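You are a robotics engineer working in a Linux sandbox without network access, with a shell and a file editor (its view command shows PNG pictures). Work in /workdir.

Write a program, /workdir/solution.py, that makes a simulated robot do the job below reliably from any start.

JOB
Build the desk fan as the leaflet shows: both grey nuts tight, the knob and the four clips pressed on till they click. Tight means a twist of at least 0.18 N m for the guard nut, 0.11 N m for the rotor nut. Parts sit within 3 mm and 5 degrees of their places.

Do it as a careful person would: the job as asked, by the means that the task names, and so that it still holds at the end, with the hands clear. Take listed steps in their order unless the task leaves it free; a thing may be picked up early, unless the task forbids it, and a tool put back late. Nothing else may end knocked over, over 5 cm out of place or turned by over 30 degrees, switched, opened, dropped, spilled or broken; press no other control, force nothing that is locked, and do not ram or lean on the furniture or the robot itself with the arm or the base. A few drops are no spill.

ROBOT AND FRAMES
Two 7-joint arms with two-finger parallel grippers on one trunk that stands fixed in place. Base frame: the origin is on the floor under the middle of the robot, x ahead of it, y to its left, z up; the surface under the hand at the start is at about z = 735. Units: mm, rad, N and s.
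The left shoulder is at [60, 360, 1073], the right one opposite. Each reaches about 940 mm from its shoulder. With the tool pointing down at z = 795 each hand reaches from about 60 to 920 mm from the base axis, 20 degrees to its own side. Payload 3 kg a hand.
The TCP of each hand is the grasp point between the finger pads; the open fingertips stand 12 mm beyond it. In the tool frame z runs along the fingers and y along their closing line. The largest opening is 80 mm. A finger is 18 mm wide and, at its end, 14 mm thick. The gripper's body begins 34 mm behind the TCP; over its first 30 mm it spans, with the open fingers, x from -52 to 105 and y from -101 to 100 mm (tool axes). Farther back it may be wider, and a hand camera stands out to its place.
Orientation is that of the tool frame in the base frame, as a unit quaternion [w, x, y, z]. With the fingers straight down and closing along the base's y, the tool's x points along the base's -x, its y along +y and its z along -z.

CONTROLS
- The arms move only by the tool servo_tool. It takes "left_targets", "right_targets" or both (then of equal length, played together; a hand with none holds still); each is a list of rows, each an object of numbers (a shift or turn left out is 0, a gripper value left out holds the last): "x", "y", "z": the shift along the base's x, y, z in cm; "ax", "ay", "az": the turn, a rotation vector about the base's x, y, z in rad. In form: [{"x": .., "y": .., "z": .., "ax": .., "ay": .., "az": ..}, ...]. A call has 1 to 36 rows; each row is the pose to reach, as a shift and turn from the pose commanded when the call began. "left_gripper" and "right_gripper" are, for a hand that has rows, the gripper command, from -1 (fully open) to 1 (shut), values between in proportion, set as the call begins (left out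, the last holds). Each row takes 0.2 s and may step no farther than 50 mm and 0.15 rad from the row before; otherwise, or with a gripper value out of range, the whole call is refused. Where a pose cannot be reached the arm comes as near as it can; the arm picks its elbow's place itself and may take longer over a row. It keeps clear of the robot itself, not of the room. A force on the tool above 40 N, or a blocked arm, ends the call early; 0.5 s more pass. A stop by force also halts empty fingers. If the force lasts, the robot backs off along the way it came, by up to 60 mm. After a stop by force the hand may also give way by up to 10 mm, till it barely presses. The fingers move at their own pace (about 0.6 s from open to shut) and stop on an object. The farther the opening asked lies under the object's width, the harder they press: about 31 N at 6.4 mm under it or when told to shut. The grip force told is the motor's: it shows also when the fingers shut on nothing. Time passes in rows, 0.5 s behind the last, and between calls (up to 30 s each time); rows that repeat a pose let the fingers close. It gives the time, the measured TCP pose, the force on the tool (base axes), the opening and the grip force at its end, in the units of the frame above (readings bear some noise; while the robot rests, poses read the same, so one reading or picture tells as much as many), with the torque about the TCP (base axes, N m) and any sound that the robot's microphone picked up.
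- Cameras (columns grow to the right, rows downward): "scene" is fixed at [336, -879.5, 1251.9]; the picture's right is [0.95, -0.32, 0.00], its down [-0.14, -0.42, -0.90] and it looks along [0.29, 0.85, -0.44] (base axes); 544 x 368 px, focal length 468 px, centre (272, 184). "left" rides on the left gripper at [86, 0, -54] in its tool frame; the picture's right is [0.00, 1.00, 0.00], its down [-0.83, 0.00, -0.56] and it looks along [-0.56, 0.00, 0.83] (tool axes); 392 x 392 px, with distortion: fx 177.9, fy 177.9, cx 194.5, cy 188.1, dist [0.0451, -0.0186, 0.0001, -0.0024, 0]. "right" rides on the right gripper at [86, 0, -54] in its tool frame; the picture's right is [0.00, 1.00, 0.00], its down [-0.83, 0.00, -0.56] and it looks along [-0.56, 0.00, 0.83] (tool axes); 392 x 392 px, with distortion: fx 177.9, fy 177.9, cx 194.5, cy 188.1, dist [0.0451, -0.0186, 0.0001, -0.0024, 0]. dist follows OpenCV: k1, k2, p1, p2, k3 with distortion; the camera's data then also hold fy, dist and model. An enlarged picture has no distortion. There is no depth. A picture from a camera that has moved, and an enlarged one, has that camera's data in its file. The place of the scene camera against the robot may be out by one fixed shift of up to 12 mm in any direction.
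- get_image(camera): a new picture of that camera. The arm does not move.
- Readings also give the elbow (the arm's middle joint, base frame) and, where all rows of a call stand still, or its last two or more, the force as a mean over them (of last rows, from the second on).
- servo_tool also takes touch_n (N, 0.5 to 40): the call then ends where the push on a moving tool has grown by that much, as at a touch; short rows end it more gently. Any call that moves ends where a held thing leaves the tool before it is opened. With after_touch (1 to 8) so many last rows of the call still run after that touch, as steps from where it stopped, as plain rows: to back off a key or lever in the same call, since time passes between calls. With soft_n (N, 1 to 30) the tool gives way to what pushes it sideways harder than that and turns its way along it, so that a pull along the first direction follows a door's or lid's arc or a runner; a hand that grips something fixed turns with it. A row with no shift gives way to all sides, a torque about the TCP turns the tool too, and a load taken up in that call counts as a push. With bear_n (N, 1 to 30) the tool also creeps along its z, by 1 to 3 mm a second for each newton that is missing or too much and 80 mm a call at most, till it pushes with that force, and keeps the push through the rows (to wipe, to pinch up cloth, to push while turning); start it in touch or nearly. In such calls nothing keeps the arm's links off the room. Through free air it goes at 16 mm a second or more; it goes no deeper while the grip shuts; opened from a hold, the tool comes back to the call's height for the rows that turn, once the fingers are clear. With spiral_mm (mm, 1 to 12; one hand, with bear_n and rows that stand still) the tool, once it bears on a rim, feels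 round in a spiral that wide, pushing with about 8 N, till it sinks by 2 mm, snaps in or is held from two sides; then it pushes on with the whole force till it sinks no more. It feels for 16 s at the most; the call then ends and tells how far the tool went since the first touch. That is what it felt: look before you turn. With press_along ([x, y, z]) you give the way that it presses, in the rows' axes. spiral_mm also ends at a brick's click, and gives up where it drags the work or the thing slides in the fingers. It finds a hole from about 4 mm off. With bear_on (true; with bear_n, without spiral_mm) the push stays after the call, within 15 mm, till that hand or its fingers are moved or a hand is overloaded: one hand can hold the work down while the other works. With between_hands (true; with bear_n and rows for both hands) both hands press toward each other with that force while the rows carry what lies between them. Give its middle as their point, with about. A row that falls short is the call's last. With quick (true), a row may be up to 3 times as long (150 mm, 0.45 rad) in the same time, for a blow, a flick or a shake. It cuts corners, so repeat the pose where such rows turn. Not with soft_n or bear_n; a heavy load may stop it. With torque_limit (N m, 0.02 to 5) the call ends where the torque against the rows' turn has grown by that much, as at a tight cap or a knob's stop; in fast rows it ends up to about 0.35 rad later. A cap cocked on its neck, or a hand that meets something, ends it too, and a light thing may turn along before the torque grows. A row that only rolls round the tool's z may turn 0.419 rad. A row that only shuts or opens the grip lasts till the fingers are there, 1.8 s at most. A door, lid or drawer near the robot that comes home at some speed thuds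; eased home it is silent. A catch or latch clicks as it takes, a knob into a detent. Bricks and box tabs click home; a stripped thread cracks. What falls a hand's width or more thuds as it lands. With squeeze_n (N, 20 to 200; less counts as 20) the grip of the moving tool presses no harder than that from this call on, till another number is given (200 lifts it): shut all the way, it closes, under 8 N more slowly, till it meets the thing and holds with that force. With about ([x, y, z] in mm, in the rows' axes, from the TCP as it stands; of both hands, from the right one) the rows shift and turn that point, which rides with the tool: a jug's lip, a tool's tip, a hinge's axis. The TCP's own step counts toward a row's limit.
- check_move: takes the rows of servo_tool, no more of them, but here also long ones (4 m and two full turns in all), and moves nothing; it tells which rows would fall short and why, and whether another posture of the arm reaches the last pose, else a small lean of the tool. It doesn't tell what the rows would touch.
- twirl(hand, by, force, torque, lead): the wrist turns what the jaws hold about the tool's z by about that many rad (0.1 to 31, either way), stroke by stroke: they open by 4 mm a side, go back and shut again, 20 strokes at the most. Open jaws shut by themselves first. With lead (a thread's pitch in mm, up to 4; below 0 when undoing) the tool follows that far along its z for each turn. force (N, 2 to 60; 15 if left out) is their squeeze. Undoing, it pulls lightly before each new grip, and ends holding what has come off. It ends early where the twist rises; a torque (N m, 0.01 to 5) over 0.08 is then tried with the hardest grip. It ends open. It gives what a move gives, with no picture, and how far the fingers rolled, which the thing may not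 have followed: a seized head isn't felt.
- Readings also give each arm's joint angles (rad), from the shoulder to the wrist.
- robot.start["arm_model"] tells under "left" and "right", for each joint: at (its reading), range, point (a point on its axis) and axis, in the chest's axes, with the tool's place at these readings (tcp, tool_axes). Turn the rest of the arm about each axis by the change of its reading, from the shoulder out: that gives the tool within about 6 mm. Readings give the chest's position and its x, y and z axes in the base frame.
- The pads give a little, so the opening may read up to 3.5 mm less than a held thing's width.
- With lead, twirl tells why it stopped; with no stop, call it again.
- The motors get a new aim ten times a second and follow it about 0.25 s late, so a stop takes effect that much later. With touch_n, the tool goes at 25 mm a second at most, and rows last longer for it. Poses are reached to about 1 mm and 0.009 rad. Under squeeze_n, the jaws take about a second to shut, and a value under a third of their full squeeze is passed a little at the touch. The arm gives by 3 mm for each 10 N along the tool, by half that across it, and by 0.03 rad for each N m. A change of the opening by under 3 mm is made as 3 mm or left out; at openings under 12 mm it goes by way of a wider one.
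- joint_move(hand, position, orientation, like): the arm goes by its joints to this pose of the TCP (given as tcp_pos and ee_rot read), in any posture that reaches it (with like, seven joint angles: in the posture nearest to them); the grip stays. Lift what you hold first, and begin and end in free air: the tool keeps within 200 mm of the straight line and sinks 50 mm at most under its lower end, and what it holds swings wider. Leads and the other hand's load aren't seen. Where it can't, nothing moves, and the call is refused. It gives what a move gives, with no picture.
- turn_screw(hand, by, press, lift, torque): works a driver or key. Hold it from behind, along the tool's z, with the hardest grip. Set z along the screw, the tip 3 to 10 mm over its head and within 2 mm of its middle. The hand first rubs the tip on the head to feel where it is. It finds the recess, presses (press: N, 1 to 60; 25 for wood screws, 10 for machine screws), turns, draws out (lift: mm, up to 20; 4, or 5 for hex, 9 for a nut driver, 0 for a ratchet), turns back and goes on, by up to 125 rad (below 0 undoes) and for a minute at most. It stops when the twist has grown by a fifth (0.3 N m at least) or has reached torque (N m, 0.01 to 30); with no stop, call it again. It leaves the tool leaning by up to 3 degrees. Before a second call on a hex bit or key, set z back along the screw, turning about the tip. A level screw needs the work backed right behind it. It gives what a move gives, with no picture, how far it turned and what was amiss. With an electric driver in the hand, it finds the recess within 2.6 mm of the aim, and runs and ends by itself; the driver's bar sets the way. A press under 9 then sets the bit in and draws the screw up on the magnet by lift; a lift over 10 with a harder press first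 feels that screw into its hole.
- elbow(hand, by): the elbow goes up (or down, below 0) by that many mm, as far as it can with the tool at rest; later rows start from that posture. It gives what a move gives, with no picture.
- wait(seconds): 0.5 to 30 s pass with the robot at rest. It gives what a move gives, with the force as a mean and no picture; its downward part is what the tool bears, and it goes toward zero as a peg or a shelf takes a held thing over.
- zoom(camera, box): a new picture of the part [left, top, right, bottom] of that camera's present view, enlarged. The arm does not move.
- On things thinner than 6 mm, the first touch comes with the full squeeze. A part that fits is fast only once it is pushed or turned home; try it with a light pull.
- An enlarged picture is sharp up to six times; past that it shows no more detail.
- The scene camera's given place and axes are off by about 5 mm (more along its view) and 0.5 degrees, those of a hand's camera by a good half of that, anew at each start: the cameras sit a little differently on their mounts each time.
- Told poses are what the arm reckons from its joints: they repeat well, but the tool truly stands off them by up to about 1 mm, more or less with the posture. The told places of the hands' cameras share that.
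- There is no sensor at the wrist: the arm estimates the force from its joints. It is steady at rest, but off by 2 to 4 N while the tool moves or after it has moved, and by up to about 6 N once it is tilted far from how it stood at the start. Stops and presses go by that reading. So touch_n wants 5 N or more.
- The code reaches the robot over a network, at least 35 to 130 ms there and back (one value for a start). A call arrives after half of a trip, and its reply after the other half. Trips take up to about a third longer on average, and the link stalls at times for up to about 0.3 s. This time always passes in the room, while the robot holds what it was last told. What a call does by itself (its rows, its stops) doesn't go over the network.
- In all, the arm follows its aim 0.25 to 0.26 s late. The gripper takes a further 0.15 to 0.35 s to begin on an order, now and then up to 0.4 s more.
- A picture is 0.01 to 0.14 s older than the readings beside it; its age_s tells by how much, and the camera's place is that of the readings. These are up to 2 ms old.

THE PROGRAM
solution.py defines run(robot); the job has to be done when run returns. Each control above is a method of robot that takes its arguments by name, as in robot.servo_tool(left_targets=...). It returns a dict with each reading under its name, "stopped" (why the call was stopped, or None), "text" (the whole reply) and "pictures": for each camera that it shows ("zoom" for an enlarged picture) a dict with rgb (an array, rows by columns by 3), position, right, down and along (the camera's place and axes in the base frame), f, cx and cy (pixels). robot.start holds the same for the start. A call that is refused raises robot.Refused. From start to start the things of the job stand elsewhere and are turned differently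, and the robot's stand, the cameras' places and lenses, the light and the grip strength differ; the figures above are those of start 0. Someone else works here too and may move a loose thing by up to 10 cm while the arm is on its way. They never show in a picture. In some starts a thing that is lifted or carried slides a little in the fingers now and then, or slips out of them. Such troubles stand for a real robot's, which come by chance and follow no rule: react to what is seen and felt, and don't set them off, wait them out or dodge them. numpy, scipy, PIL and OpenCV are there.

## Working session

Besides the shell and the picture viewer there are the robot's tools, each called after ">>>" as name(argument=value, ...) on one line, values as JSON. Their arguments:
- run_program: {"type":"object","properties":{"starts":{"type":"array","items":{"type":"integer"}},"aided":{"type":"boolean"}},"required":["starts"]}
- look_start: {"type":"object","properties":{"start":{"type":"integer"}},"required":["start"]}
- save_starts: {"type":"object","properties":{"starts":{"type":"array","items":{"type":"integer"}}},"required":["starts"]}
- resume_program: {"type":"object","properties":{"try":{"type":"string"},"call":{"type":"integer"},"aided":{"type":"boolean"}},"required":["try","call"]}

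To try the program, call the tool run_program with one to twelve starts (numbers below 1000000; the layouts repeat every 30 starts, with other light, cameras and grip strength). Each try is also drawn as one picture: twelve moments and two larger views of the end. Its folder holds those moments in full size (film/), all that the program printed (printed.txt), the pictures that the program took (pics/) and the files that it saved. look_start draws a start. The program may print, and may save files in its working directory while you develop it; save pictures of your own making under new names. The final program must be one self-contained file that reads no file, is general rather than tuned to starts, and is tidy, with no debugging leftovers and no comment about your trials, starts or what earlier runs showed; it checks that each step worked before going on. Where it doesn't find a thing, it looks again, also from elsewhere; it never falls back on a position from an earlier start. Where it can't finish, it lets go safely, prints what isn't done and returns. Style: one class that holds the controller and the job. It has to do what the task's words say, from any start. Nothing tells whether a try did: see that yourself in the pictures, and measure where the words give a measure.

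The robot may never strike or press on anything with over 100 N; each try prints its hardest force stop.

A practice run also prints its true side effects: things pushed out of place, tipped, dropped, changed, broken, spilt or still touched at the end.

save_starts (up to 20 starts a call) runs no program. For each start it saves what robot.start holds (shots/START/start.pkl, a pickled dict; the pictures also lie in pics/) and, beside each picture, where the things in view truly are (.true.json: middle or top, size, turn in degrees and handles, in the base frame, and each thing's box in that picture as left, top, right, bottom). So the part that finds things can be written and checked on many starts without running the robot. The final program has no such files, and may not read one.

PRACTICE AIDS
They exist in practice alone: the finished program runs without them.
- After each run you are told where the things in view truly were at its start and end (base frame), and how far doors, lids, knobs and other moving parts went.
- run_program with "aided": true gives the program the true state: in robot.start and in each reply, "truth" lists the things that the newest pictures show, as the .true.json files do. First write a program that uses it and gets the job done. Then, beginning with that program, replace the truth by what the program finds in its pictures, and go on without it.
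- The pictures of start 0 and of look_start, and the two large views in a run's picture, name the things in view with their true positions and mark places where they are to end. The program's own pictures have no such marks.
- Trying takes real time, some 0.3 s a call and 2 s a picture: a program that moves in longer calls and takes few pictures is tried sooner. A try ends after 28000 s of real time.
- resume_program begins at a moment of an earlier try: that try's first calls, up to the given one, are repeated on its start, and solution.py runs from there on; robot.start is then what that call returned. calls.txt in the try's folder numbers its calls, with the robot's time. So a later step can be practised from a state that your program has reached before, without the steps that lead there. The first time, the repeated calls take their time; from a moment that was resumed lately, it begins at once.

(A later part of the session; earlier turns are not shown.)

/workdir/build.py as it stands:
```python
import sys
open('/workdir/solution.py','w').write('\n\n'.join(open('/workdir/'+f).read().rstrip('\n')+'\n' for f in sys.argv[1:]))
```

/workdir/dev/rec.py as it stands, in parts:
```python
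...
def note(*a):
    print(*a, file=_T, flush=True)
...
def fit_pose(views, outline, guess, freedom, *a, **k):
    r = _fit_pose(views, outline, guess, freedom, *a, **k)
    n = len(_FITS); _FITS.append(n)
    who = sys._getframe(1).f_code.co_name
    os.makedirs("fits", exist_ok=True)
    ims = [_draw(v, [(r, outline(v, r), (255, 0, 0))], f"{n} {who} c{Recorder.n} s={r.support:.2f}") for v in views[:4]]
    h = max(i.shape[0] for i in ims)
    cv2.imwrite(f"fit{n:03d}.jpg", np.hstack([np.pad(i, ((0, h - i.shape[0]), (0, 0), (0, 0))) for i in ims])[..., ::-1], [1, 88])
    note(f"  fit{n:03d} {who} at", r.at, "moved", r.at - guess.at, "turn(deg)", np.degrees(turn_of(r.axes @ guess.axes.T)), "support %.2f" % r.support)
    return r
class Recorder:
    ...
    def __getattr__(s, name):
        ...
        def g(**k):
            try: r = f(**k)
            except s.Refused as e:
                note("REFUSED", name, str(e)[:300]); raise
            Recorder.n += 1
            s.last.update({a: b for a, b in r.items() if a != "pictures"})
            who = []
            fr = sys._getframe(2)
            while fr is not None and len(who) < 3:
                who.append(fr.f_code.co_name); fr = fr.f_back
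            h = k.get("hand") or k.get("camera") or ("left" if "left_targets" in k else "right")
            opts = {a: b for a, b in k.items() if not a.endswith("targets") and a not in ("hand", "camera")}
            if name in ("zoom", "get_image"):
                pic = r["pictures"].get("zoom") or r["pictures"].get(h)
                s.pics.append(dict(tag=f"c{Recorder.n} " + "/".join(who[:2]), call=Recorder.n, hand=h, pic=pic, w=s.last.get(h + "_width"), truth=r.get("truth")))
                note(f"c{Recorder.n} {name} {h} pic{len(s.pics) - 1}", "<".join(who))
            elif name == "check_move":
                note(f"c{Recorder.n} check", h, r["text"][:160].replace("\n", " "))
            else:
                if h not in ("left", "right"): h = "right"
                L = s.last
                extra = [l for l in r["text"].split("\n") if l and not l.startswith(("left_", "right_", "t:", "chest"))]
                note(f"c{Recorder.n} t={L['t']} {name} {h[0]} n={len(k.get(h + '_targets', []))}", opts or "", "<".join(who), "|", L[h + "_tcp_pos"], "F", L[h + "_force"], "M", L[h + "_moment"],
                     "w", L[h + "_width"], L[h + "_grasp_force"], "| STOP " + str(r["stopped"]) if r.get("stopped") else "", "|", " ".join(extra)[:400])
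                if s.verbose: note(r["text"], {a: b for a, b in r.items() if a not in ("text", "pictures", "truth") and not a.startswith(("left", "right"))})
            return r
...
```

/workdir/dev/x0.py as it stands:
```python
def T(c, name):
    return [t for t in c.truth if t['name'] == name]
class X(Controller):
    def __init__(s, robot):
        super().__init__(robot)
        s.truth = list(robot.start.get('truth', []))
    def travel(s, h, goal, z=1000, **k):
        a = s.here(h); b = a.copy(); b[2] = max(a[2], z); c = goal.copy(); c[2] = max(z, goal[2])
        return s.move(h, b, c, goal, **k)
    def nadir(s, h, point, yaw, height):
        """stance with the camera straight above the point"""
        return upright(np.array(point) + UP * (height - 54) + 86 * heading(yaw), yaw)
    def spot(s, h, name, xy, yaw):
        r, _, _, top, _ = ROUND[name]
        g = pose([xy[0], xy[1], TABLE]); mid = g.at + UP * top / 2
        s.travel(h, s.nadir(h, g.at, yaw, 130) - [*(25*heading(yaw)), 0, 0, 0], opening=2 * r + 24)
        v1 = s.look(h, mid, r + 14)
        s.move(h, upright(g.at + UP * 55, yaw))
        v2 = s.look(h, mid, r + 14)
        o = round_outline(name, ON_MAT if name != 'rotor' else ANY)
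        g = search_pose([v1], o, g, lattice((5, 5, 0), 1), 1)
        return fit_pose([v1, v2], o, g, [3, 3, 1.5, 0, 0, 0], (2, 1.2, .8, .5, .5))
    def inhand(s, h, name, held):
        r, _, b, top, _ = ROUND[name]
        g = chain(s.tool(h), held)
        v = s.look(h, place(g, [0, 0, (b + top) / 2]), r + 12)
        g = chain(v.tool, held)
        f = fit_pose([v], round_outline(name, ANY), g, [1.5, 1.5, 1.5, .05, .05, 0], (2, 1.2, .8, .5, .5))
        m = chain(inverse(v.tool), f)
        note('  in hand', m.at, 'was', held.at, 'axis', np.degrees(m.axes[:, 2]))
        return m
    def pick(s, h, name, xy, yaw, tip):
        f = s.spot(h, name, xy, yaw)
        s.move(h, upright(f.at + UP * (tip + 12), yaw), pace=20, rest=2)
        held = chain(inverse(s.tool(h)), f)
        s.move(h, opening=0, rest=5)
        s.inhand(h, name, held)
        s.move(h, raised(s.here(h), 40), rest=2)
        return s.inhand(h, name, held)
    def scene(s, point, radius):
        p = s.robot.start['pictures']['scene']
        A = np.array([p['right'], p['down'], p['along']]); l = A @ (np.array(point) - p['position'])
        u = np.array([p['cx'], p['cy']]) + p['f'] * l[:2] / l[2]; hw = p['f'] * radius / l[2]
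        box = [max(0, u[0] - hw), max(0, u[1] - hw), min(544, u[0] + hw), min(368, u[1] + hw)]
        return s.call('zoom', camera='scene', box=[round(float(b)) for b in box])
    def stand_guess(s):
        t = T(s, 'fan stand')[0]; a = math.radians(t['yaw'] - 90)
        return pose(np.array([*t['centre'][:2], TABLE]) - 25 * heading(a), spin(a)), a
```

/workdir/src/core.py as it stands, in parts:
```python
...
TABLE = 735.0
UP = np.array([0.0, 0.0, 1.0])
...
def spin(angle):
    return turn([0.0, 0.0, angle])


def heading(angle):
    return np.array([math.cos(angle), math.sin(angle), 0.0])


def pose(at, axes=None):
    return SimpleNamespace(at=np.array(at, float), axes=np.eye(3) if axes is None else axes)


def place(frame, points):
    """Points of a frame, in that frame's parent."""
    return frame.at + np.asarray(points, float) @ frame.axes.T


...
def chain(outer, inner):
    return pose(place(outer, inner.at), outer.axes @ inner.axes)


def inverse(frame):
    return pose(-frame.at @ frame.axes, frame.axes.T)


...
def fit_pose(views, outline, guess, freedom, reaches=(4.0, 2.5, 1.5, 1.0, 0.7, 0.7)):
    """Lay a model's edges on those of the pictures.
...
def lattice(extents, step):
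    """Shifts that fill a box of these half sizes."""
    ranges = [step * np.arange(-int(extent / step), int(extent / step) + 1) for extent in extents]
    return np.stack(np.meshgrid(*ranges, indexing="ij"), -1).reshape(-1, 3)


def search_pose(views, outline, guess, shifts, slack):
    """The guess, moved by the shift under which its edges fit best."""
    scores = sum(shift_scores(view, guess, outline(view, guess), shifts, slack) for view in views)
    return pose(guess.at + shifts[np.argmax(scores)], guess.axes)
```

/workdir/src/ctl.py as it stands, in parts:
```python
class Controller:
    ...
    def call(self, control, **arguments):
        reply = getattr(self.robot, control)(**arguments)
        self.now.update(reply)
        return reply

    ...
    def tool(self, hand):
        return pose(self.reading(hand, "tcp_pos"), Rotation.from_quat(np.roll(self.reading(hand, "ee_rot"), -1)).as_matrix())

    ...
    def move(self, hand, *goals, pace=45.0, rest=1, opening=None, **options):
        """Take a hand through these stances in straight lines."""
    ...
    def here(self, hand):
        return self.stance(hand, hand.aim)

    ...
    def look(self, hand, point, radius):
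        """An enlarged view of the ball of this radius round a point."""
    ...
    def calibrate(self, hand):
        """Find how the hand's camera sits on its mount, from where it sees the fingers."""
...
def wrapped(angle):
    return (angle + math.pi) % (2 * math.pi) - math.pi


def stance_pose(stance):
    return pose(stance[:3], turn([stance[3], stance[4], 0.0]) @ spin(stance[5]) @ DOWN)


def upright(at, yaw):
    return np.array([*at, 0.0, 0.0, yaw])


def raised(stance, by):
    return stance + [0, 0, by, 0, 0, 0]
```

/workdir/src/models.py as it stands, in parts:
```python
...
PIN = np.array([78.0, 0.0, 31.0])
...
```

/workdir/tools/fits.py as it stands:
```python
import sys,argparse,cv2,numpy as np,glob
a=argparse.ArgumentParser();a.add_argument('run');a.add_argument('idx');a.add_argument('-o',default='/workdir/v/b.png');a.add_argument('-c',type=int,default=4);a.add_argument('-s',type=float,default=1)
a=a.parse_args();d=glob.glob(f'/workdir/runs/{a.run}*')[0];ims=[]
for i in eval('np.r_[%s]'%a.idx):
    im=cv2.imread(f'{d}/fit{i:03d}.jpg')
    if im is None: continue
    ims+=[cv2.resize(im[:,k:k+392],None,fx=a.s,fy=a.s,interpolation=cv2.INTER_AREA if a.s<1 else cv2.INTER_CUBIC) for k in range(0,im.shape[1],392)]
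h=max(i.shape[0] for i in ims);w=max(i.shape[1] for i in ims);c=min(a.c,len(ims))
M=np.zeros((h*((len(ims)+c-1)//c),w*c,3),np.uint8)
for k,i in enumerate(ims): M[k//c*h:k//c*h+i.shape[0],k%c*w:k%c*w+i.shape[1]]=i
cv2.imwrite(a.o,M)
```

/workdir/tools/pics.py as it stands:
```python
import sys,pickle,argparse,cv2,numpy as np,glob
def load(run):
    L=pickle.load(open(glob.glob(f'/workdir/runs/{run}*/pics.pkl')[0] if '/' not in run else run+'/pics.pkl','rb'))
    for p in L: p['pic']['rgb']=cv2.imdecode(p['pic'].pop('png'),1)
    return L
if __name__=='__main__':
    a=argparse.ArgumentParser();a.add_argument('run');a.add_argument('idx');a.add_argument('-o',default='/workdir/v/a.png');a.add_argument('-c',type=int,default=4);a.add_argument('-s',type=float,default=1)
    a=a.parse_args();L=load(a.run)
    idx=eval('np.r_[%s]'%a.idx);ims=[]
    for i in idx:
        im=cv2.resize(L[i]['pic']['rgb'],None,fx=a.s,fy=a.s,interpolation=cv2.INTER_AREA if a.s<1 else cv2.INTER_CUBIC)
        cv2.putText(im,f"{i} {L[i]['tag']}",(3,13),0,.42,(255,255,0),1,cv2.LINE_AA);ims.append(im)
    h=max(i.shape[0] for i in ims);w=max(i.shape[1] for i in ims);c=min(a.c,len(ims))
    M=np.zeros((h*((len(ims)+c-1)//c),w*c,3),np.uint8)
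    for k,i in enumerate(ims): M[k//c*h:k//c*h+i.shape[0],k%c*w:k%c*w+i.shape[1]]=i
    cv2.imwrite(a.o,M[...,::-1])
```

View /workdir/v/b.png

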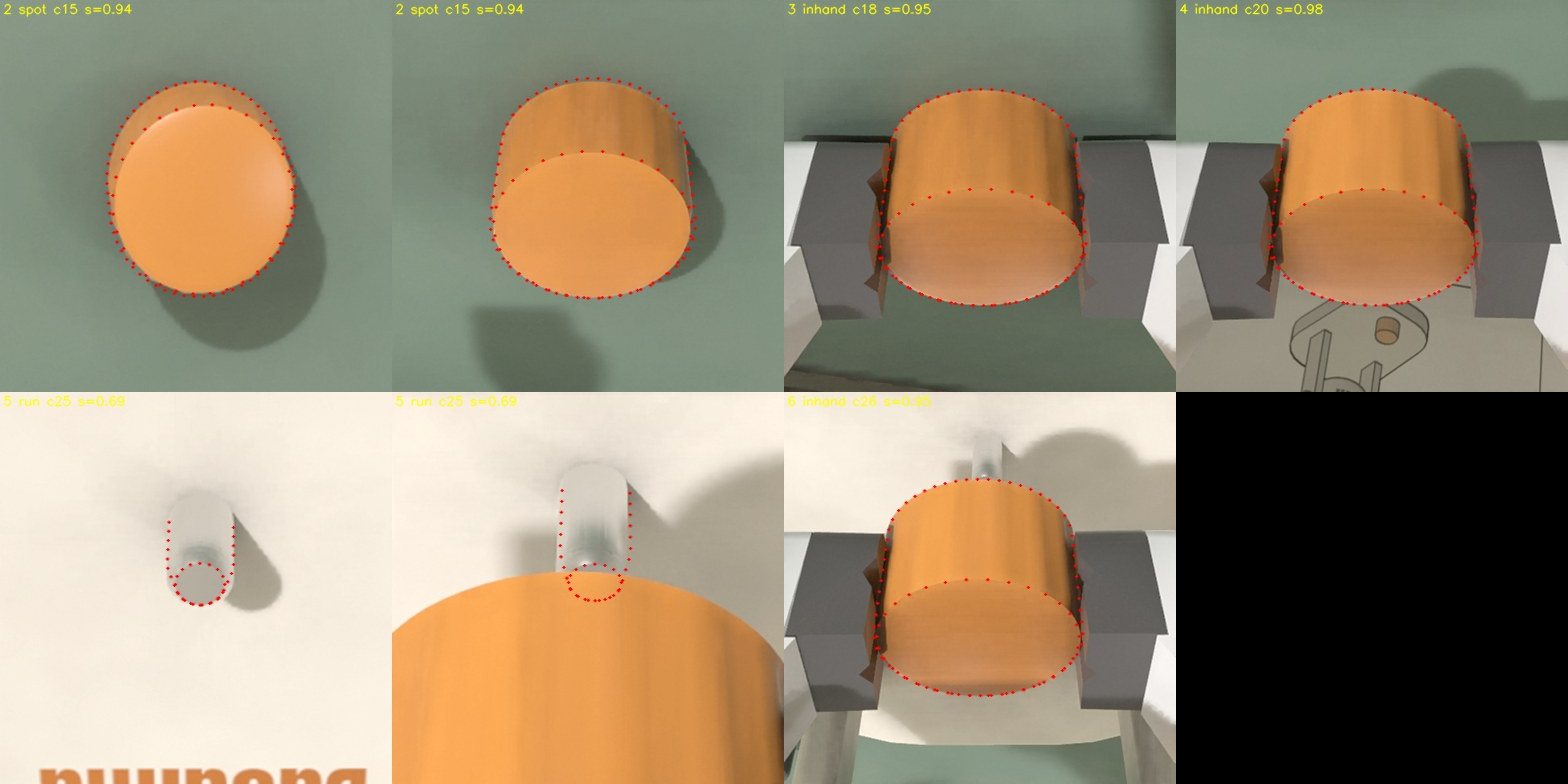

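View /workdir/v/a.png

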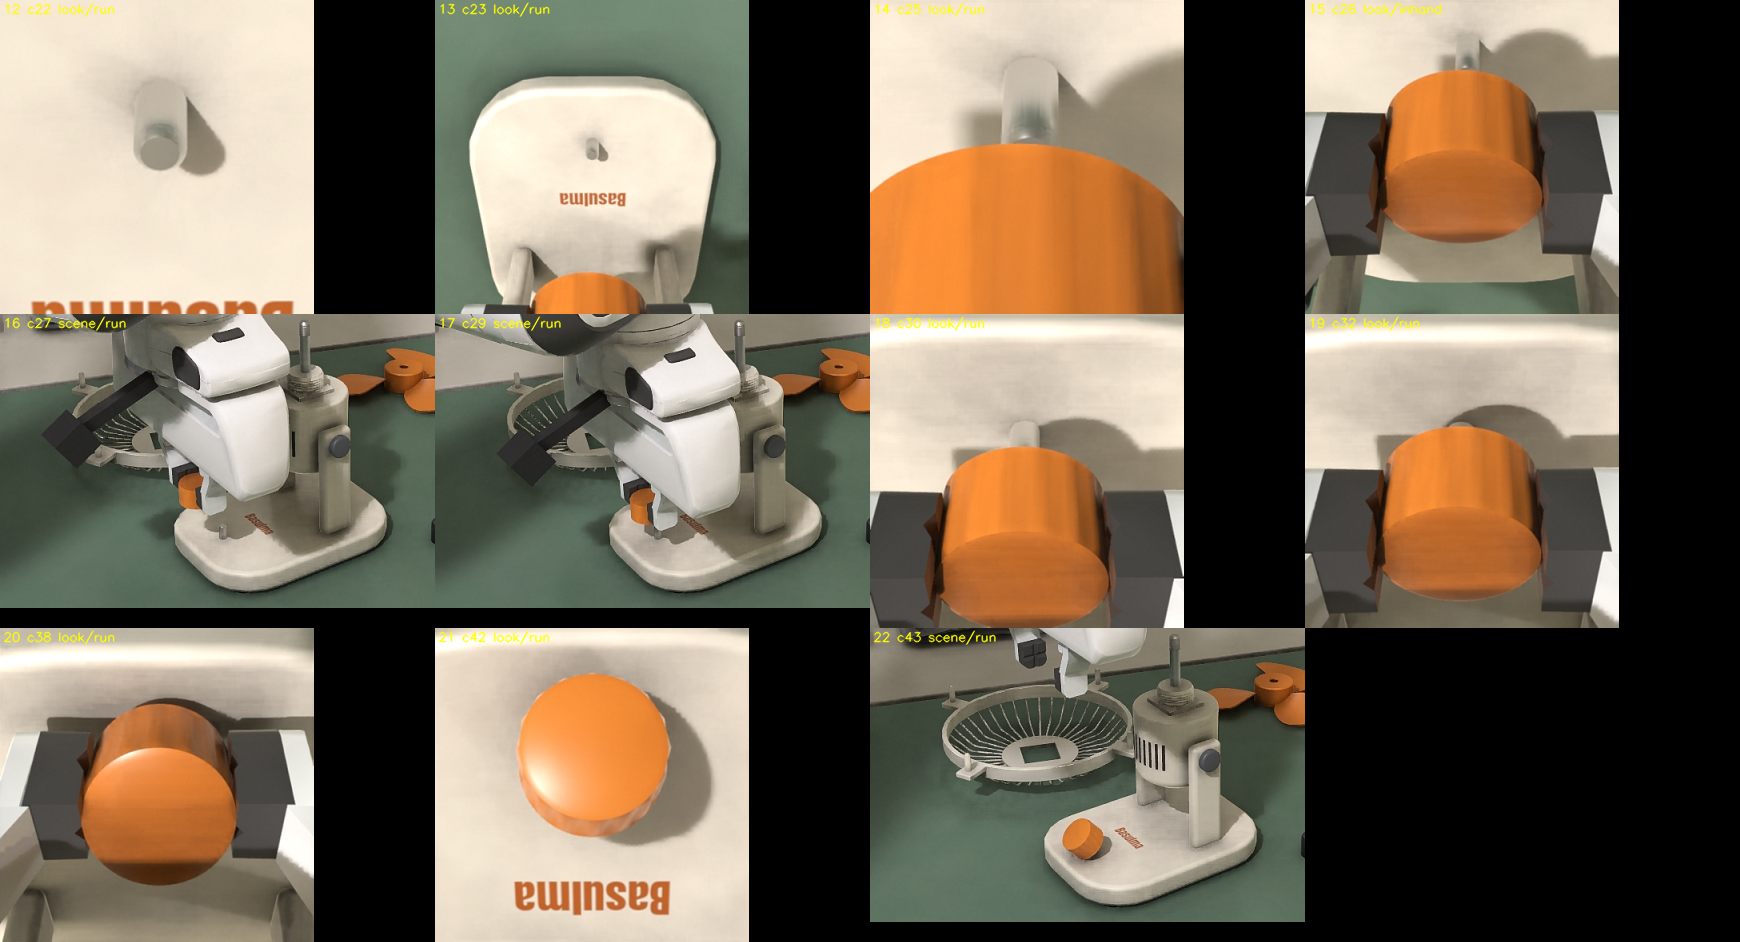

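```bash
cd /workdir && python - <<'EOF'
import re
s=open('dev/rec.py').read()
s=s.replace('''if l and not l.startswith(("left_", "right_", "t:", "chest"))]''','''if l and not l.startswith(("left_", "right_", "t:", "chest")) and "joints allow" not in l and l != r.get("stopped")]''')
s=s.replace('''"| STOP " + str(r["stopped"]) if''','''"| STOP " + str(r["stopped"]).replace("; the commanded pose now lies on the row's line, as far along as the tool got", "").replace("the force on the tool changed by as much as was asked", "touch") if''')
s=s.replace('''    os.makedirs("fits", exist_ok=True)\n''','')
open('dev/rec.py','w').write(s)
s=open('dev/x0.py').read()
s=s.replace('''    def pick(s, h, name, xy, yaw, tip):
        f = s.spot(h, name, xy, yaw)
        s.move(h, upright(f.at + UP * (tip + 12), yaw), pace=20, rest=2)
        held = chain(inverse(s.tool(h)), f)
        s.move(h, opening=0, rest=5)
        s.inhand(h, name, held)
        s.move(h, raised(s.here(h), 40), rest=2)
        return s.inhand(h, name, held)''','''    def pick(s, h, name, xy, yaw, tip, lean=0):
        f = s.spot(h, name, xy, yaw)
        g = leaned(f.at + UP * (tip + 12), yaw, lean)
        s.move(h, raised(g, 25), g, pace=20, rest=2)
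        held = chain(inverse(s.tool(h)), f); held.at[1] = 0
        s.move(h, opening=0, rest=5)
        s.inhand(h, name, held)
        s.move(h, raised(s.here(h), 40), rest=2)
        s.inhand(h, name, held)
        return held''')
s=s.replace("class X(","def leaned(at, yaw, lean):\n    return np.array([*at, *(-lean * heading(yaw + math.pi / 2)[:2]), yaw])\nclass X(")
s=s.replace("[1.5, 1.5, 1.5, .05, .05, 0]","[1.5, 1.5, .05, .05, .05, 0]")
s=s.replace("- [*(25*heading(yaw)), 0, 0, 0], opening","- [*(25*heading(yaw)), 0, 0, 0], z=min(1000, 1700 - xy[0]), opening")
open('dev/x0.py','w').write(s)
EOF
cat > dev/x1.py <<'EOF'
def run(robot):
    s = X(robot); R, L = s.hands['right'], s.hands['left']
    note(s.calibrate(R), R.mount.at)
    s.move(L, upright([420, 430, 1040], 0))
    note(s.calibrate(L), L.mount.at)
    st, a = s.stand_guess()
    yaw = wrapped(a + math.pi)
    held = s.pick(R, 'knob', T(s, 'speed knob')[0]['centre'], 0.3, 4, .26)
    pin = place(st, PIN)
    g = leaned(pin + UP * 110 - 15 * heading(yaw), yaw, .26)
    s.travel(R, g)
    v1 = s.look(R, pin, 16); v3 = s.look(R, pin, 70)
    s.move(R, leaned(pin + UP * 45 - 5 * heading(yaw), yaw, .26), pace=20)
    v2 = s.look(R, pin, 16)
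    st = search_pose([v1, v2], pin_outline, st, lattice((4, 4, 0), .5), .6)
    st = fit_pose([v1, v2], pin_outline, st, [2, 2, .5, 0, 0, 0], (1.2, .8, .5, .5))
    s.inhand(R, 'knob', held)
    pin = place(st, PIN)
    tcp = pin + UP * 3 - stance_pose(g).axes @ held.at
    note('tcp', tcp)
    s.move(R, leaned(tcp, yaw, .26), pace=10, touch_n=8, rest=2)
    s.scene(pin + UP * 50, 110); s.look(R, pin, 30)
    s.move(R, leaned(tcp - UP * 18, yaw, .26), pace=2, touch_n=7)
    s.look(R, pin, 30)
    for n in (10, 15, 20, 25, 30):
        s.move(R, rest=6, bear_n=n, press_along=[0, 0, -1])
    s.look(R, pin, 30)
    s.move(R, opening=45, rest=4)
    s.move(R, raised(s.here(R), 150) - [*(20*heading(yaw)), 0, 0, 0])
    s.look(R, pin, 30); s.scene(pin + UP * 50, 110)
    # probe the hand's back against the head
    s.move(R, opening=80, rest=1)
    for d in (40, 50, 60, 70, 80):
        p = st.at + UP * (125 - d)
        s.move(R, upright(p - 100 * heading(yaw), yaw), rest=2)
        s.move(R, upright(p - 55 * heading(yaw), yaw), pace=2, touch_n=6)
        note('   BACK', d, np.linalg.norm((s.tool(R).at - st.at)[:2]) - 33)
        s.move(R, upright(p - 100 * heading(yaw), yaw))
    # palm over the shaft
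    s.travel(R, upright(st.at + UP * 165, yaw), z=960, rest=2)
    s.move(R, upright(st.at + UP * 130, yaw), pace=1.5, touch_n=6)
    note('   PALM', TABLE + 182 - s.tool(R).at[2])
    s.scene(st.at + UP * 150, 90)
    s.move(R, raised(s.here(R), 80))
EOF
python build.py src/core.py src/models.py src/ctl.py dev/x0.py dev/x1.py dev/rec.py && python -m py_compile solution.py && echo ok
```

```text
ok
```

>>> run_program(starts=[0], aided=true)

```text
start 0: the program ran to its end; ended at 76 s after 61 calls; force stops 0; side effects: none; picture: runs/008_start0/film.png
truly, at the start (base frame, mm): fan stand middle [539.0, -105.0, 826.0], turned -73.0 degrees; bowl guard middle [483.0, 82.0, 760.0], turned 89.0 degrees; shaft spacer middle [699.0, -83.0, 739.0], turned -29.0 degrees; fan rotor middle [729.0, 125.0, 746.0], turned -78.0 degrees; domed guard middle [505.0, -319.0, 758.0], turned 63.0 degrees; speed knob middle [764.0, -32.0, 743.0], turned 39.0 degrees; guard nut middle [688.0, -374.0, 741.0], turned 177.0 degrees; rotor nut middle [752.0, -335.0, 743.0], turned 126.0 degrees; guard clip middle [784.0, -221.0, 744.0], turned -161.0 degrees; guard clip middle [760.0, -106.0, 744.0], turned -167.0 degrees; guard clip middle [659.0, -147.0, 744.0], turned 16.0 degrees; guard clip middle [721.0, -448.0, 744.0], turned -110.0 degrees; suitcase wheel middle [550.0, -499.0, 741.0], turned -90.0 degrees; suitcase wheel middle [636.0, -499.0, 741.0], turned -90.0 degrees; suitcase wheel middle [550.0, -585.0, 741.0], turned -90.0 degrees; suitcase wheel middle [636.0, -585.0, 741.0], turned -90.0 degrees
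truly, at the end (base frame, mm): fan stand middle [539.0, -105.0, 826.0], turned -73.0 degrees; bowl guard middle [483.0, 82.0, 760.0], turned 89.0 degrees; shaft spacer middle [699.0, -83.0, 739.0], turned -29.0 degrees; fan rotor middle [729.0, 125.0, 746.0], turned -78.0 degrees; domed guard middle [505.0, -319.0, 758.0], turned 63.0 degrees; speed knob middle [488.0, -120.0, 763.0], turned 38.0 degrees; guard nut middle [688.0, -374.0, 741.0], turned 177.0 degrees; rotor nut middle [752.0, -335.0, 743.0], turned 126.0 degrees; guard clip middle [784.0, -221.0, 744.0], turned -161.0 degrees; guard clip middle [760.0, -106.0, 744.0], turned -167.0 degrees; guard clip middle [659.0, -147.0, 744.0], turned 16.0 degrees; guard clip middle [721.0, -448.0, 744.0], turned -110.0 degrees; folded teal t-shirt middle [508.0, 470.0, 766.0], turned -89.0 degrees; folded grey t-shirt middle [500.0, 462.0, 745.0], turned -91.0 degrees; brush tray middle [307.0, 465.0, 744.0], turned -90.0 degrees; desk fan leaflet middle [934.0, -165.0, 868.0], turned -90.0 degrees
```

```bash
cd /workdir && grep -v " zoom " runs/008_start0/trace.txt | tail -n +8 | cut -c1-300; python tools/pics.py 008 15:23 -s 0.8
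```

```text
c12 t=10.2 servo_tool r n=15 {'right_gripper': -0.30000000000000004} move<travel<spot | [796.7, -41.5, 946.7] F [-2.6, 0.8, 2.2] M [-0.38, -0.27, 0.11] w 51.8 0.1  | right hand out of reach, approached as far as the arm can: row 11 (row 11: the arm is stretched; short by 39.0 mm and 0.017 rad)
c14 t=12.0 servo_tool r n=5  move<spot<pick | [763.9, -32.4, 789.3] F [-2.3, 0.5, 0.4] M [-0.2, -0.53, 0.01] w 51.8 0.0  | 
  fit002 spot at [763.4  -31.68 734.03] moved [ 0.4   0.32 -0.97] turn(deg) [-0.  0.  0.] support 0.98
c16 t=13.8 servo_tool r n=6  move<pick<run | [763.8, -32.4, 749.8] F [-0.7, 0.1, 1.8] M [-0.23, -0.05, 0.11] w 51.8 0.0  | 
c17 t=15.8 servo_tool r n=5 {'right_gripper': 1.0} move<pick<run | [763.8, -32.4, 749.9] F [-0.7, -0.1, 1.9] M [-0.22, -0.05, 0.12] w 26.9 30.7  | 
  fit003 inhand at [764.71 -32.02 733.87] moved [ 1.02  0.31 -0.01] turn(deg) [ 0.34 -0.11  0.  ] support 1.00
  in hand [ 3.13  0.   15.49] was [ 4.16  0.   15.22] axis [-14.3   -0.17 -55.48]
c19 t=17.1 servo_tool r n=3  move<pick<run | [763.7, -31.9, 790.2] F [-0.6, -0.7, 1.9] M [-0.02, -0.18, -0.15] w 26.9 30.9  | 
  fit004 inhand at [764.37 -31.55 774.09] moved [ 0.99  0.16 -0.  ] turn(deg) [-0.11 -0.47  0.  ] support 0.99
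  in hand [ 3.2  -0.14 15.47] was [ 4.16  0.   15.22] axis [-14.1    0.37 -55.53]
c21 t=20.9 servo_tool r n=16  move<travel<run | [474.0, -125.8, 876.3] F [-0.7, 0.7, 1.5] M [-0.22, -0.26, 0.08] w 26.9 30.6  | 
c24 t=22.7 servo_tool r n=5  move<run<run | [484.4, -122.6, 810.7] F [-1.0, 0.4, 2.2] M [-0.02, -0.26, 0.05] w 26.9 31.5  | 
  fit005 run at [562.27 -97.44 734.85] moved [-0.13 -0.25 -0.15] turn(deg) [ 0. -0.  0.] support 0.90
  fit006 inhand at [ 485.32 -122.21  794.55] moved [0.94 0.21 0.  ] turn(deg) [-0.34  0.64  0.  ] support 0.91
  in hand [ 3.23 -0.07 15.47] was [ 4.16  0.   15.22] axis [-15.19   0.26 -55.25]
tcp [ 487.78 -120.21  784.63]
c27 t=24.9 servo_tool r n=5 {'touch_n': 8} move<run<run | [488.1, -121.2, 784.4] F [-1.2, 0.4, 2.5] M [-0.08, -0.18, 0.06] w 26.9 30.9  | 
c30 t=27.3 servo_tool r n=10 {'touch_n': 7} move<run<run | [488.3, -120.2, 771.2] F [-2.4, 0.3, 3.4] M [0.05, -0.14, 0.11] w 26.9 31.0 | STOP stopped in row 9 (right hand): touch | 
c32 t=29.1 servo_tool r n=6 {'bear_n': 10, 'press_along': [0, 0, -1]} move<run<run | [488.3, -120.1, 771.1] F [-2.8, -0.3, 10.2] M [0.02, -0.09, 0.12] w 26.9 31.2  | 
c33 t=30.9 servo_tool r n=6 {'bear_n': 15, 'press_along': [0, 0, -1]} move<run<run | [488.3, -120.2, 771.0] F [-3.2, 0.1, 14.6] M [0.02, -0.06, 0.11] w 26.9 31.1  | 
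c34 t=32.9 servo_tool r n=6 {'bear_n': 20, 'press_along': [0, 0, -1]} move<run<run | [488.4, -120.2, 770.9] F [-4.5, -1.0, 19.6] M [0.01, -0.07, 0.13] w 26.9 30.9  | 
c35 t=34.6 servo_tool r n=6 {'bear_n': 25, 'press_along': [0, 0, -1]} move<run<run | [488.1, -120.4, 770.1] F [-5.5, -2.6, 26.3] M [0.05, -0.09, 0.2] w 26.9 31.2  | heard: snap
c36 t=36.4 servo_tool r n=6 {'bear_n': 30, 'press_along': [0, 0, -1]} move<run<run | [488.2, -120.4, 769.7] F [-6.8, -3.4, 31.1] M [0.01, -0.09, 0.17] w 26.9 31.0  | 
c38 t=38.9 servo_tool r n=4 {'right_gripper': -0.125} move<run<run | [487.9, -120.7, 769.7] F [-2.3, 0.6, 2.8] M [-0.02, -0.07, 0.1] w 45.1 0.1  | 
c39 t=40.4 servo_tool r n=5  move<run<run | [468.7, -126.3, 908.1] F [-1.5, 1.3, 2.1] M [-0.36, -0.18, -0.09] w 45.1 0.1  | 
c42 t=42.0 servo_tool r n=1 {'right_gripper': -1.0} move<run<run | [468.6, -126.5, 908.0] F [-1.2, 1.1, 2.0] M [-0.37, -0.13, -0.08] w 80.0 0.1  | 
c43 t=43.3 servo_tool r n=4  move<run<run | [466.8, -126.6, 819.7] F [-2.1, 0.1, 1.5] M [-0.16, -0.41, 0.11] w 80.0 0.1  | 
c44 t=48.0 servo_tool r n=24 {'touch_n': 6} move<run<run | [499.8, -116.9, 819.7] F [-6.3, -0.5, 2.4] M [-0.09, -0.88, 0.1] w 80.0 0.1 | STOP stopped in row 20 (right hand): touch | 
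   BACK 40 32.43560982610889
c45 t=49.0 servo_tool r n=2  move<run<run | [467.5, -125.8, 820.2] F [-0.3, 1.2, 1.3] M [-0.11, -0.22, -0.01] w 80.0 0.1  | 
c46 t=50.1 servo_tool r n=3  move<run<run | [467.7, -126.3, 810.2] F [-2.0, 0.3, 2.4] M [0.06, -0.25, -0.02] w 80.0 0.0  | 
c47 t=52.7 servo_tool r n=24 {'touch_n': 6} move<run<run | [481.2, -122.3, 810.2] F [-4.9, -0.4, 0.3] M [-0.03, -0.58, -0.04] w 80.0 0.1 | STOP stopped in row 10 (right hand): touch | 
   BACK 50 51.80080942123212
c48 t=53.6 servo_tool r n=2  move<run<run | [466.7, -126.5, 809.6] F [-1.8, -1.4, -0.1] M [-0.01, -0.31, -0.01] w 80.0 0.1  | 
c49 t=54.8 servo_tool r n=3  move<run<run | [466.7, -126.7, 799.8] F [-1.8, -0.3, 1.6] M [-0.13, -0.14, 0.11] w 80.0 0.1  | 
c50 t=57.5 servo_tool r n=24 {'touch_n': 6} move<run<run | [481.2, -122.1, 799.4] F [-3.5, 1.8, 1.0] M [-0.25, -0.52, 0.19] w 80.0 0.0 | STOP stopped in row 10 (right hand): touch | 
   BACK 60 51.742392753248836
c51 t=58.4 servo_tool r n=2  move<run<run | [467.1, -127.4, 800.0] F [-1.5, 0.4, -0.2] M [0.06, -0.41, 0.01] w 80.0 0.1  | 
c52 t=59.6 servo_tool r n=3  move<run<run | [467.0, -127.0, 790.8] F [-2.5, 1.4, 0.5] M [-0.15, -0.38, 0.0] w 80.0 0.1  | 
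c53 t=62.2 servo_tool r n=24 {'touch_n': 6} move<run<run | [481.5, -122.6, 790.2] F [-3.5, 0.1, 0.2] M [-0.05, -0.35, -0.02] w 80.0 0.1 | STOP stopped in row 10 (right hand): touch | 
   BACK 70 51.602769238556206
c54 t=63.2 servo_tool r n=2  move<run<run | [467.3, -126.5, 790.2] F [-1.2, 0.8, 1.3] M [-0.13, -0.14, -0.07] w 80.0 0.1  | 
c55 t=64.3 servo_tool r n=3  move<run<run | [467.4, -126.5, 780.0] F [-1.6, 0.3, 2.0] M [0.02, -0.27, 0.03] w 80.0 0.0  | 
c56 t=67.1 servo_tool r n=24 {'touch_n': 6} move<run<run | [482.5, -121.0, 779.4] F [-3.8, 0.9, -1.6] M [-0.32, -0.33, 0.1] w 80.0 0.1 | STOP stopped in row 11 (right hand): touch | 
   BACK 80 50.181281393512535
c57 t=68.1 servo_tool r n=2  move<run<run | [467.6, -127.1, 780.3] F [-1.1, 0.5, 0.6] M [-0.02, -0.2, 0.0] w 80.0 0.1  | 
c58 t=71.3 servo_tool r n=12  move<travel<run | [562.9, -98.0, 900.7] F [-2.0, 0.5, 1.5] M [0.0, -0.28, -0.02] w 80.0 0.0  | 
c59 t=74.9 servo_tool r n=25 {'touch_n': 6} move<run<run | [563.2, -97.6, 882.8] F [-3.1, 0.4, 1.5] M [-0.38, -0.49, -0.05] w 80.0 0.0 | STOP stopped in row 15 (right hand): touch | 
   PALM 34.200000000000045
c61 t=76.2 servo_tool r n=3  move<run<run | [563.0, -97.6, 963.0] F [-2.3, 2.1, 0.3] M [-0.1, -0.53, 0.15] w 80.0 0.0  | 
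cpu 0.6 calls 61 t 76.2
```

```bash
cd /workdir
cat > dev/x2.py <<'EOF'
def run(robot):
    s = X(robot); R, L = s.hands['right'], s.hands['left']
    note(s.calibrate(R), R.mount.at)
    s.move(R, upright([420, -430, 1040], 0))
    note(s.calibrate(L), L.mount.at)
    t = T(s, 'bowl guard')[0]; b = math.radians(t['yaw'])
    bw = pose([*t['centre'][:2], TABLE], spin(b))
    for mode in ('rim', 'tab'):
        yaw = wrapped(b - math.pi / 2) if mode == 'rim' else wrapped(b - math.pi * 3 / 4)
        s.travel(L, s.nadir(L, bw.at, yaw, 250), opening=36)
        vs = [s.look(L, bw.at + UP * 20, 120), s.look(L, bw.at, 45)]
        bw = search_pose(vs, bowl_outline, bw, lattice((8, 8, 0), 1), 1)
        bw = fit_pose(vs, bowl_outline, bw, [3, 3, .5, 0, 0, .05], (3, 2, 1.2, .8, .6))
        g = upright(bw.at + UP * 37 + (84 * heading(yaw + math.pi / 2) if mode == 'rim' else 97.5 * heading(yaw)), yaw)
        s.move(L, raised(g, 60), rest=0)
        s.move(L, g, pace=10, rest=2, touch_n=10)
        held = chain(inverse(s.tool(L)), bw)
        s.move(L, opening=0, rest=5)
        def check():
            g = chain(s.tool(L), held)
            vs = [s.look(L, g.at + UP * 20, 120), s.look(L, g.at, 45)]
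            f = fit_pose(vs, bowl_outline, g, [5, 5, 10, .2, .2, .05], (8, 5, 3, 2, 1.2, .8, .6))
            s.scene(g.at + UP * 20, 130)
        check()
        s.move(L, raised(g, 60), pace=20, rest=2)
        check()
        s.call('wait', seconds=2)
        s.move(L, raised(g, 220), raised(g, 220) + [0, 100, 0, 0, 0, .5], raised(g, 220), raised(g, 60), rest=2)
        check()
        s.move(L, g, pace=5, touch_n=8)
        s.move(L, opening=36, rest=4)
        s.move(L, raised(g, 60))
EOF
python build.py src/core.py src/models.py src/ctl.py dev/x0.py dev/x2.py dev/rec.py && python -m py_compile solution.py && echo ok
```

```text
ok
```

>>> run_program(starts=[0], aided=true)

```text
start 0: the program ran to its end; ended at 55 s after 53 calls; force stops 0; side effects: none; picture: runs/009_start0/film.png
truly, at the start (base frame, mm): fan stand middle [539.0, -105.0, 826.0], turned -73.0 degrees; bowl guard middle [483.0, 82.0, 760.0], turned 89.0 degrees; shaft spacer middle [699.0, -83.0, 739.0], turned -29.0 degrees; fan rotor middle [729.0, 125.0, 746.0], turned -78.0 degrees; domed guard middle [505.0, -319.0, 758.0], turned 63.0 degrees; speed knob middle [764.0, -32.0, 743.0], turned 39.0 degrees; guard nut middle [688.0, -374.0, 741.0], turned 177.0 degrees; rotor nut middle [752.0, -335.0, 743.0], turned 126.0 degrees; guard clip middle [784.0, -221.0, 744.0], turned -161.0 degrees; guard clip middle [760.0, -106.0, 744.0], turned -167.0 degrees; guard clip middle [659.0, -147.0, 744.0], turned 16.0 degrees; guard clip middle [721.0, -448.0, 744.0], turned -110.0 degrees; suitcase wheel middle [550.0, -499.0, 741.0], turned -90.0 degrees; suitcase wheel middle [636.0, -499.0, 741.0], turned -90.0 degrees; suitcase wheel middle [550.0,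 -585.0, 741.0], turned -90.0 degrees; suitcase wheel middle [636.0, -585.0, 741.0], turned -90.0 degrees
truly, at the end (base frame, mm): fan stand middle [539.0, -105.0, 826.0], turned -73.0 degrees; bowl guard middle [482.0, 83.0, 760.0], turned 89.0 degrees; shaft spacer middle [699.0, -83.0, 739.0], turned -29.0 degrees; fan rotor middle [729.0, 125.0, 746.0], turned -78.0 degrees; domed guard middle [505.0, -319.0, 758.0], turned 63.0 degrees; speed knob middle [764.0, -32.0, 743.0], turned 39.0 degrees; guard nut middle [688.0, -374.0, 741.0], turned 177.0 degrees; rotor nut middle [752.0, -335.0, 743.0], turned 126.0 degrees; guard clip middle [784.0, -221.0, 744.0], turned -161.0 degrees; guard clip middle [760.0, -106.0, 744.0], turned -167.0 degrees; guard clip middle [659.0, -147.0, 744.0], turned 16.0 degrees; guard clip middle [721.0, -448.0, 744.0], turned -110.0 degrees; suitcase wheel middle [550.0, -499.0, 741.0], turned -90.0 degrees; suitcase wheel middle [550.0, -585.0, 741.0], turned -90.0 degrees; suitcase wheel middle [636.0, -499.0, 741.0], turned -90.0 degrees; suitcase wheel middle [636.0, -585.0, 741.0], turned -90.0 degrees
```

```bash
cd /workdir && grep -v " zoom " runs/009_start0/trace.txt | tail -n +8 | cut -c1-250; python tools/fits.py 009 2,4,5,6,8,9 -s 0.8; python tools/pics.py 009 15,18,26,29 -s .8
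```

```text
c12 t=7.5 servo_tool l n=5 {'left_gripper': 0.09999999999999998} move<travel<run | [568.3, 80.2, 931.0] F [-1.0, -1.0, 1.4] M [0.05, -0.04, 0.13] w 35.8 0.0  | 
  fit002 run at [482.94  82.3  735.12] moved [-0.06  0.3   0.12] turn(deg) [ 0.    0.   -0.25] support 0.97
c15 t=9.1 servo_tool l n=4  move<run<run | [483.8, 166.4, 831.6] F [-0.5, -0.8, 1.2] M [0.1, -0.16, -0.06] w 35.8 0.1  | 
c16 t=12.5 servo_tool l n=8 {'touch_n': 10} move<run<run | [484.0, 166.3, 771.8] F [-0.2, 0.0, -0.1] M [0.01, -0.12, -0.01] w 35.8 0.1  | 
c17 t=14.4 servo_tool l n=5 {'left_gripper': 1.0} move<run<run | [484.0, 166.4, 771.8] F [-0.1, 0.2, 0.0] M [0.02, -0.16, 0.0] w 3.5 30.5  | 
  fit003 check at [482.18  82.8  735.2 ] moved [-0.76  0.41  0.08] turn(deg) [ 0.02  0.06 -0.93] support 0.91
c21 t=16.2 servo_tool l n=5  move<run<run | [484.1, 166.2, 831.8] F [-0.6, -1.8, -0.7] M [0.29, -0.15, 0.02] w 3.5 30.6  | 
  fit004 check at [482.12  83.02 795.02] moved [-0.93  0.75  0.07] turn(deg) [-0.06  0.03 -0.91] support 0.91
c25 t=19.1 wait r n=0 {'seconds': 2} run<run<<module> | [420.1, -429.7, 1040.0] F [-2.2, 1.3, 1.4] M [-0.19, -0.4, -0.02] w 40.0 0.1  | 
c26 t=23.2 servo_tool l n=18  move<run<run | [484.8, 166.2, 832.2] F [-1.2, 0.3, -1.2] M [0.06, -0.01, 0.03] w 3.5 30.5  | 
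  fit005 check at [482.42  82.92 794.46] moved [-1.08  0.57 -0.72] turn(deg) [ 0.22  0.1  -0.97] support 0.91
c30 t=26.7 servo_tool l n=13 {'touch_n': 8} move<run<run | [483.9, 165.8, 772.4] F [0.8, -2.2, 0.0] M [0.22, 0.17, 0.23] w 3.5 30.9  | 
c31 t=28.5 servo_tool l n=4 {'left_gripper': 0.09999999999999998} move<run<run | [483.9, 165.8, 772.4] F [0.8, -2.1, 0.6] M [0.15, 0.17, 0.22] w 35.5 0.0  | 
c32 t=29.7 servo_tool l n=3  move<run<run | [483.9, 166.3, 831.9] F [-1.4, -0.9, -0.2] M [0.12, -0.19, -0.05] w 35.5 0.0  | 
c33 t=32.8 servo_tool l n=13 {'left_gripper': 0.09999999999999998} move<travel<run | [542.8, 20.3, 930.4] F [0.1, 0.6, 1.1] M [-0.12, -0.07, -0.05] w 35.5 0.0  | 
  fit006 run at [481.5   82.4  735.22] moved [0.55 0.11 0.11] turn(deg) [ 0.    0.   -1.12] support 0.97
c36 t=34.2 servo_tool l n=3  move<run<run | [548.7, 11.3, 832.6] F [-0.7, -1.7, 0.8] M [0.17, -0.13, -0.05] w 35.5 0.1  | 
c37 t=37.6 servo_tool l n=8 {'touch_n': 10} move<run<run | [548.6, 11.8, 772.4] F [-2.6, -1.1, -0.5] M [0.12, -0.13, -0.08] w 35.5 0.0  | 
c38 t=39.5 servo_tool l n=5 {'left_gripper': 1.0} move<run<run | [548.6, 11.8, 772.4] F [-2.5, -0.9, -0.5] M [0.1, -0.13, -0.12] w 15.4 30.6  | 
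  fit007 check at [481.78  82.36 735.62] moved [ 0.29 -0.04  0.4 ] turn(deg) [0.35 0.19 0.4 ] support 0.91
c42 t=41.4 servo_tool l n=5  move<run<run | [548.7, 11.7, 832.1] F [-0.9, -0.7, 0.2] M [0.01, -0.03, -0.12] w 15.4 31.3  | 
  fit008 check at [481.92  82.32 794.64] moved [ 0.25  0.04 -0.1 ] turn(deg) [-0.15  0.66  1.02] support 0.83
c46 t=44.2 wait r n=0 {'seconds': 2} run<run<<module> | [420.0, -429.7, 1040.0] F [-2.4, 0.8, 1.6] M [-0.24, -0.33, -0.01] w 40.0 0.1  | 
c47 t=48.4 servo_tool l n=18  move<run<run | [548.6, 11.8, 832.0] F [-0.9, -1.4, -0.6] M [0.25, -0.13, 0.08] w 15.4 30.8  | 
  fit009 check at [480.92  81.81 794.98] moved [0.21 0.18 0.21] turn(deg) [2.29 2.14 0.8 ] support 0.81
c51 t=51.9 servo_tool l n=13 {'touch_n': 8} move<run<run | [549.2, 12.0, 772.2] F [0.4, -1.6, 0.8] M [0.13, -0.01, 0.15] w 15.4 31.4  | 
c52 t=53.6 servo_tool l n=4 {'left_gripper': 0.09999999999999998} move<run<run | [549.2, 12.0, 772.2] F [0.1, -1.5, 0.6] M [0.14, 0.02, 0.16] w 36.5 0.1  | 
c53 t=54.8 servo_tool l n=3  move<run<run | [549.3, 12.1, 832.1] F [-2.1, -2.0, 2.6] M [0.21, -0.36, -0.01] w 36.5 0.1  | 
cpu 0.8 calls 53 t 54.8
```

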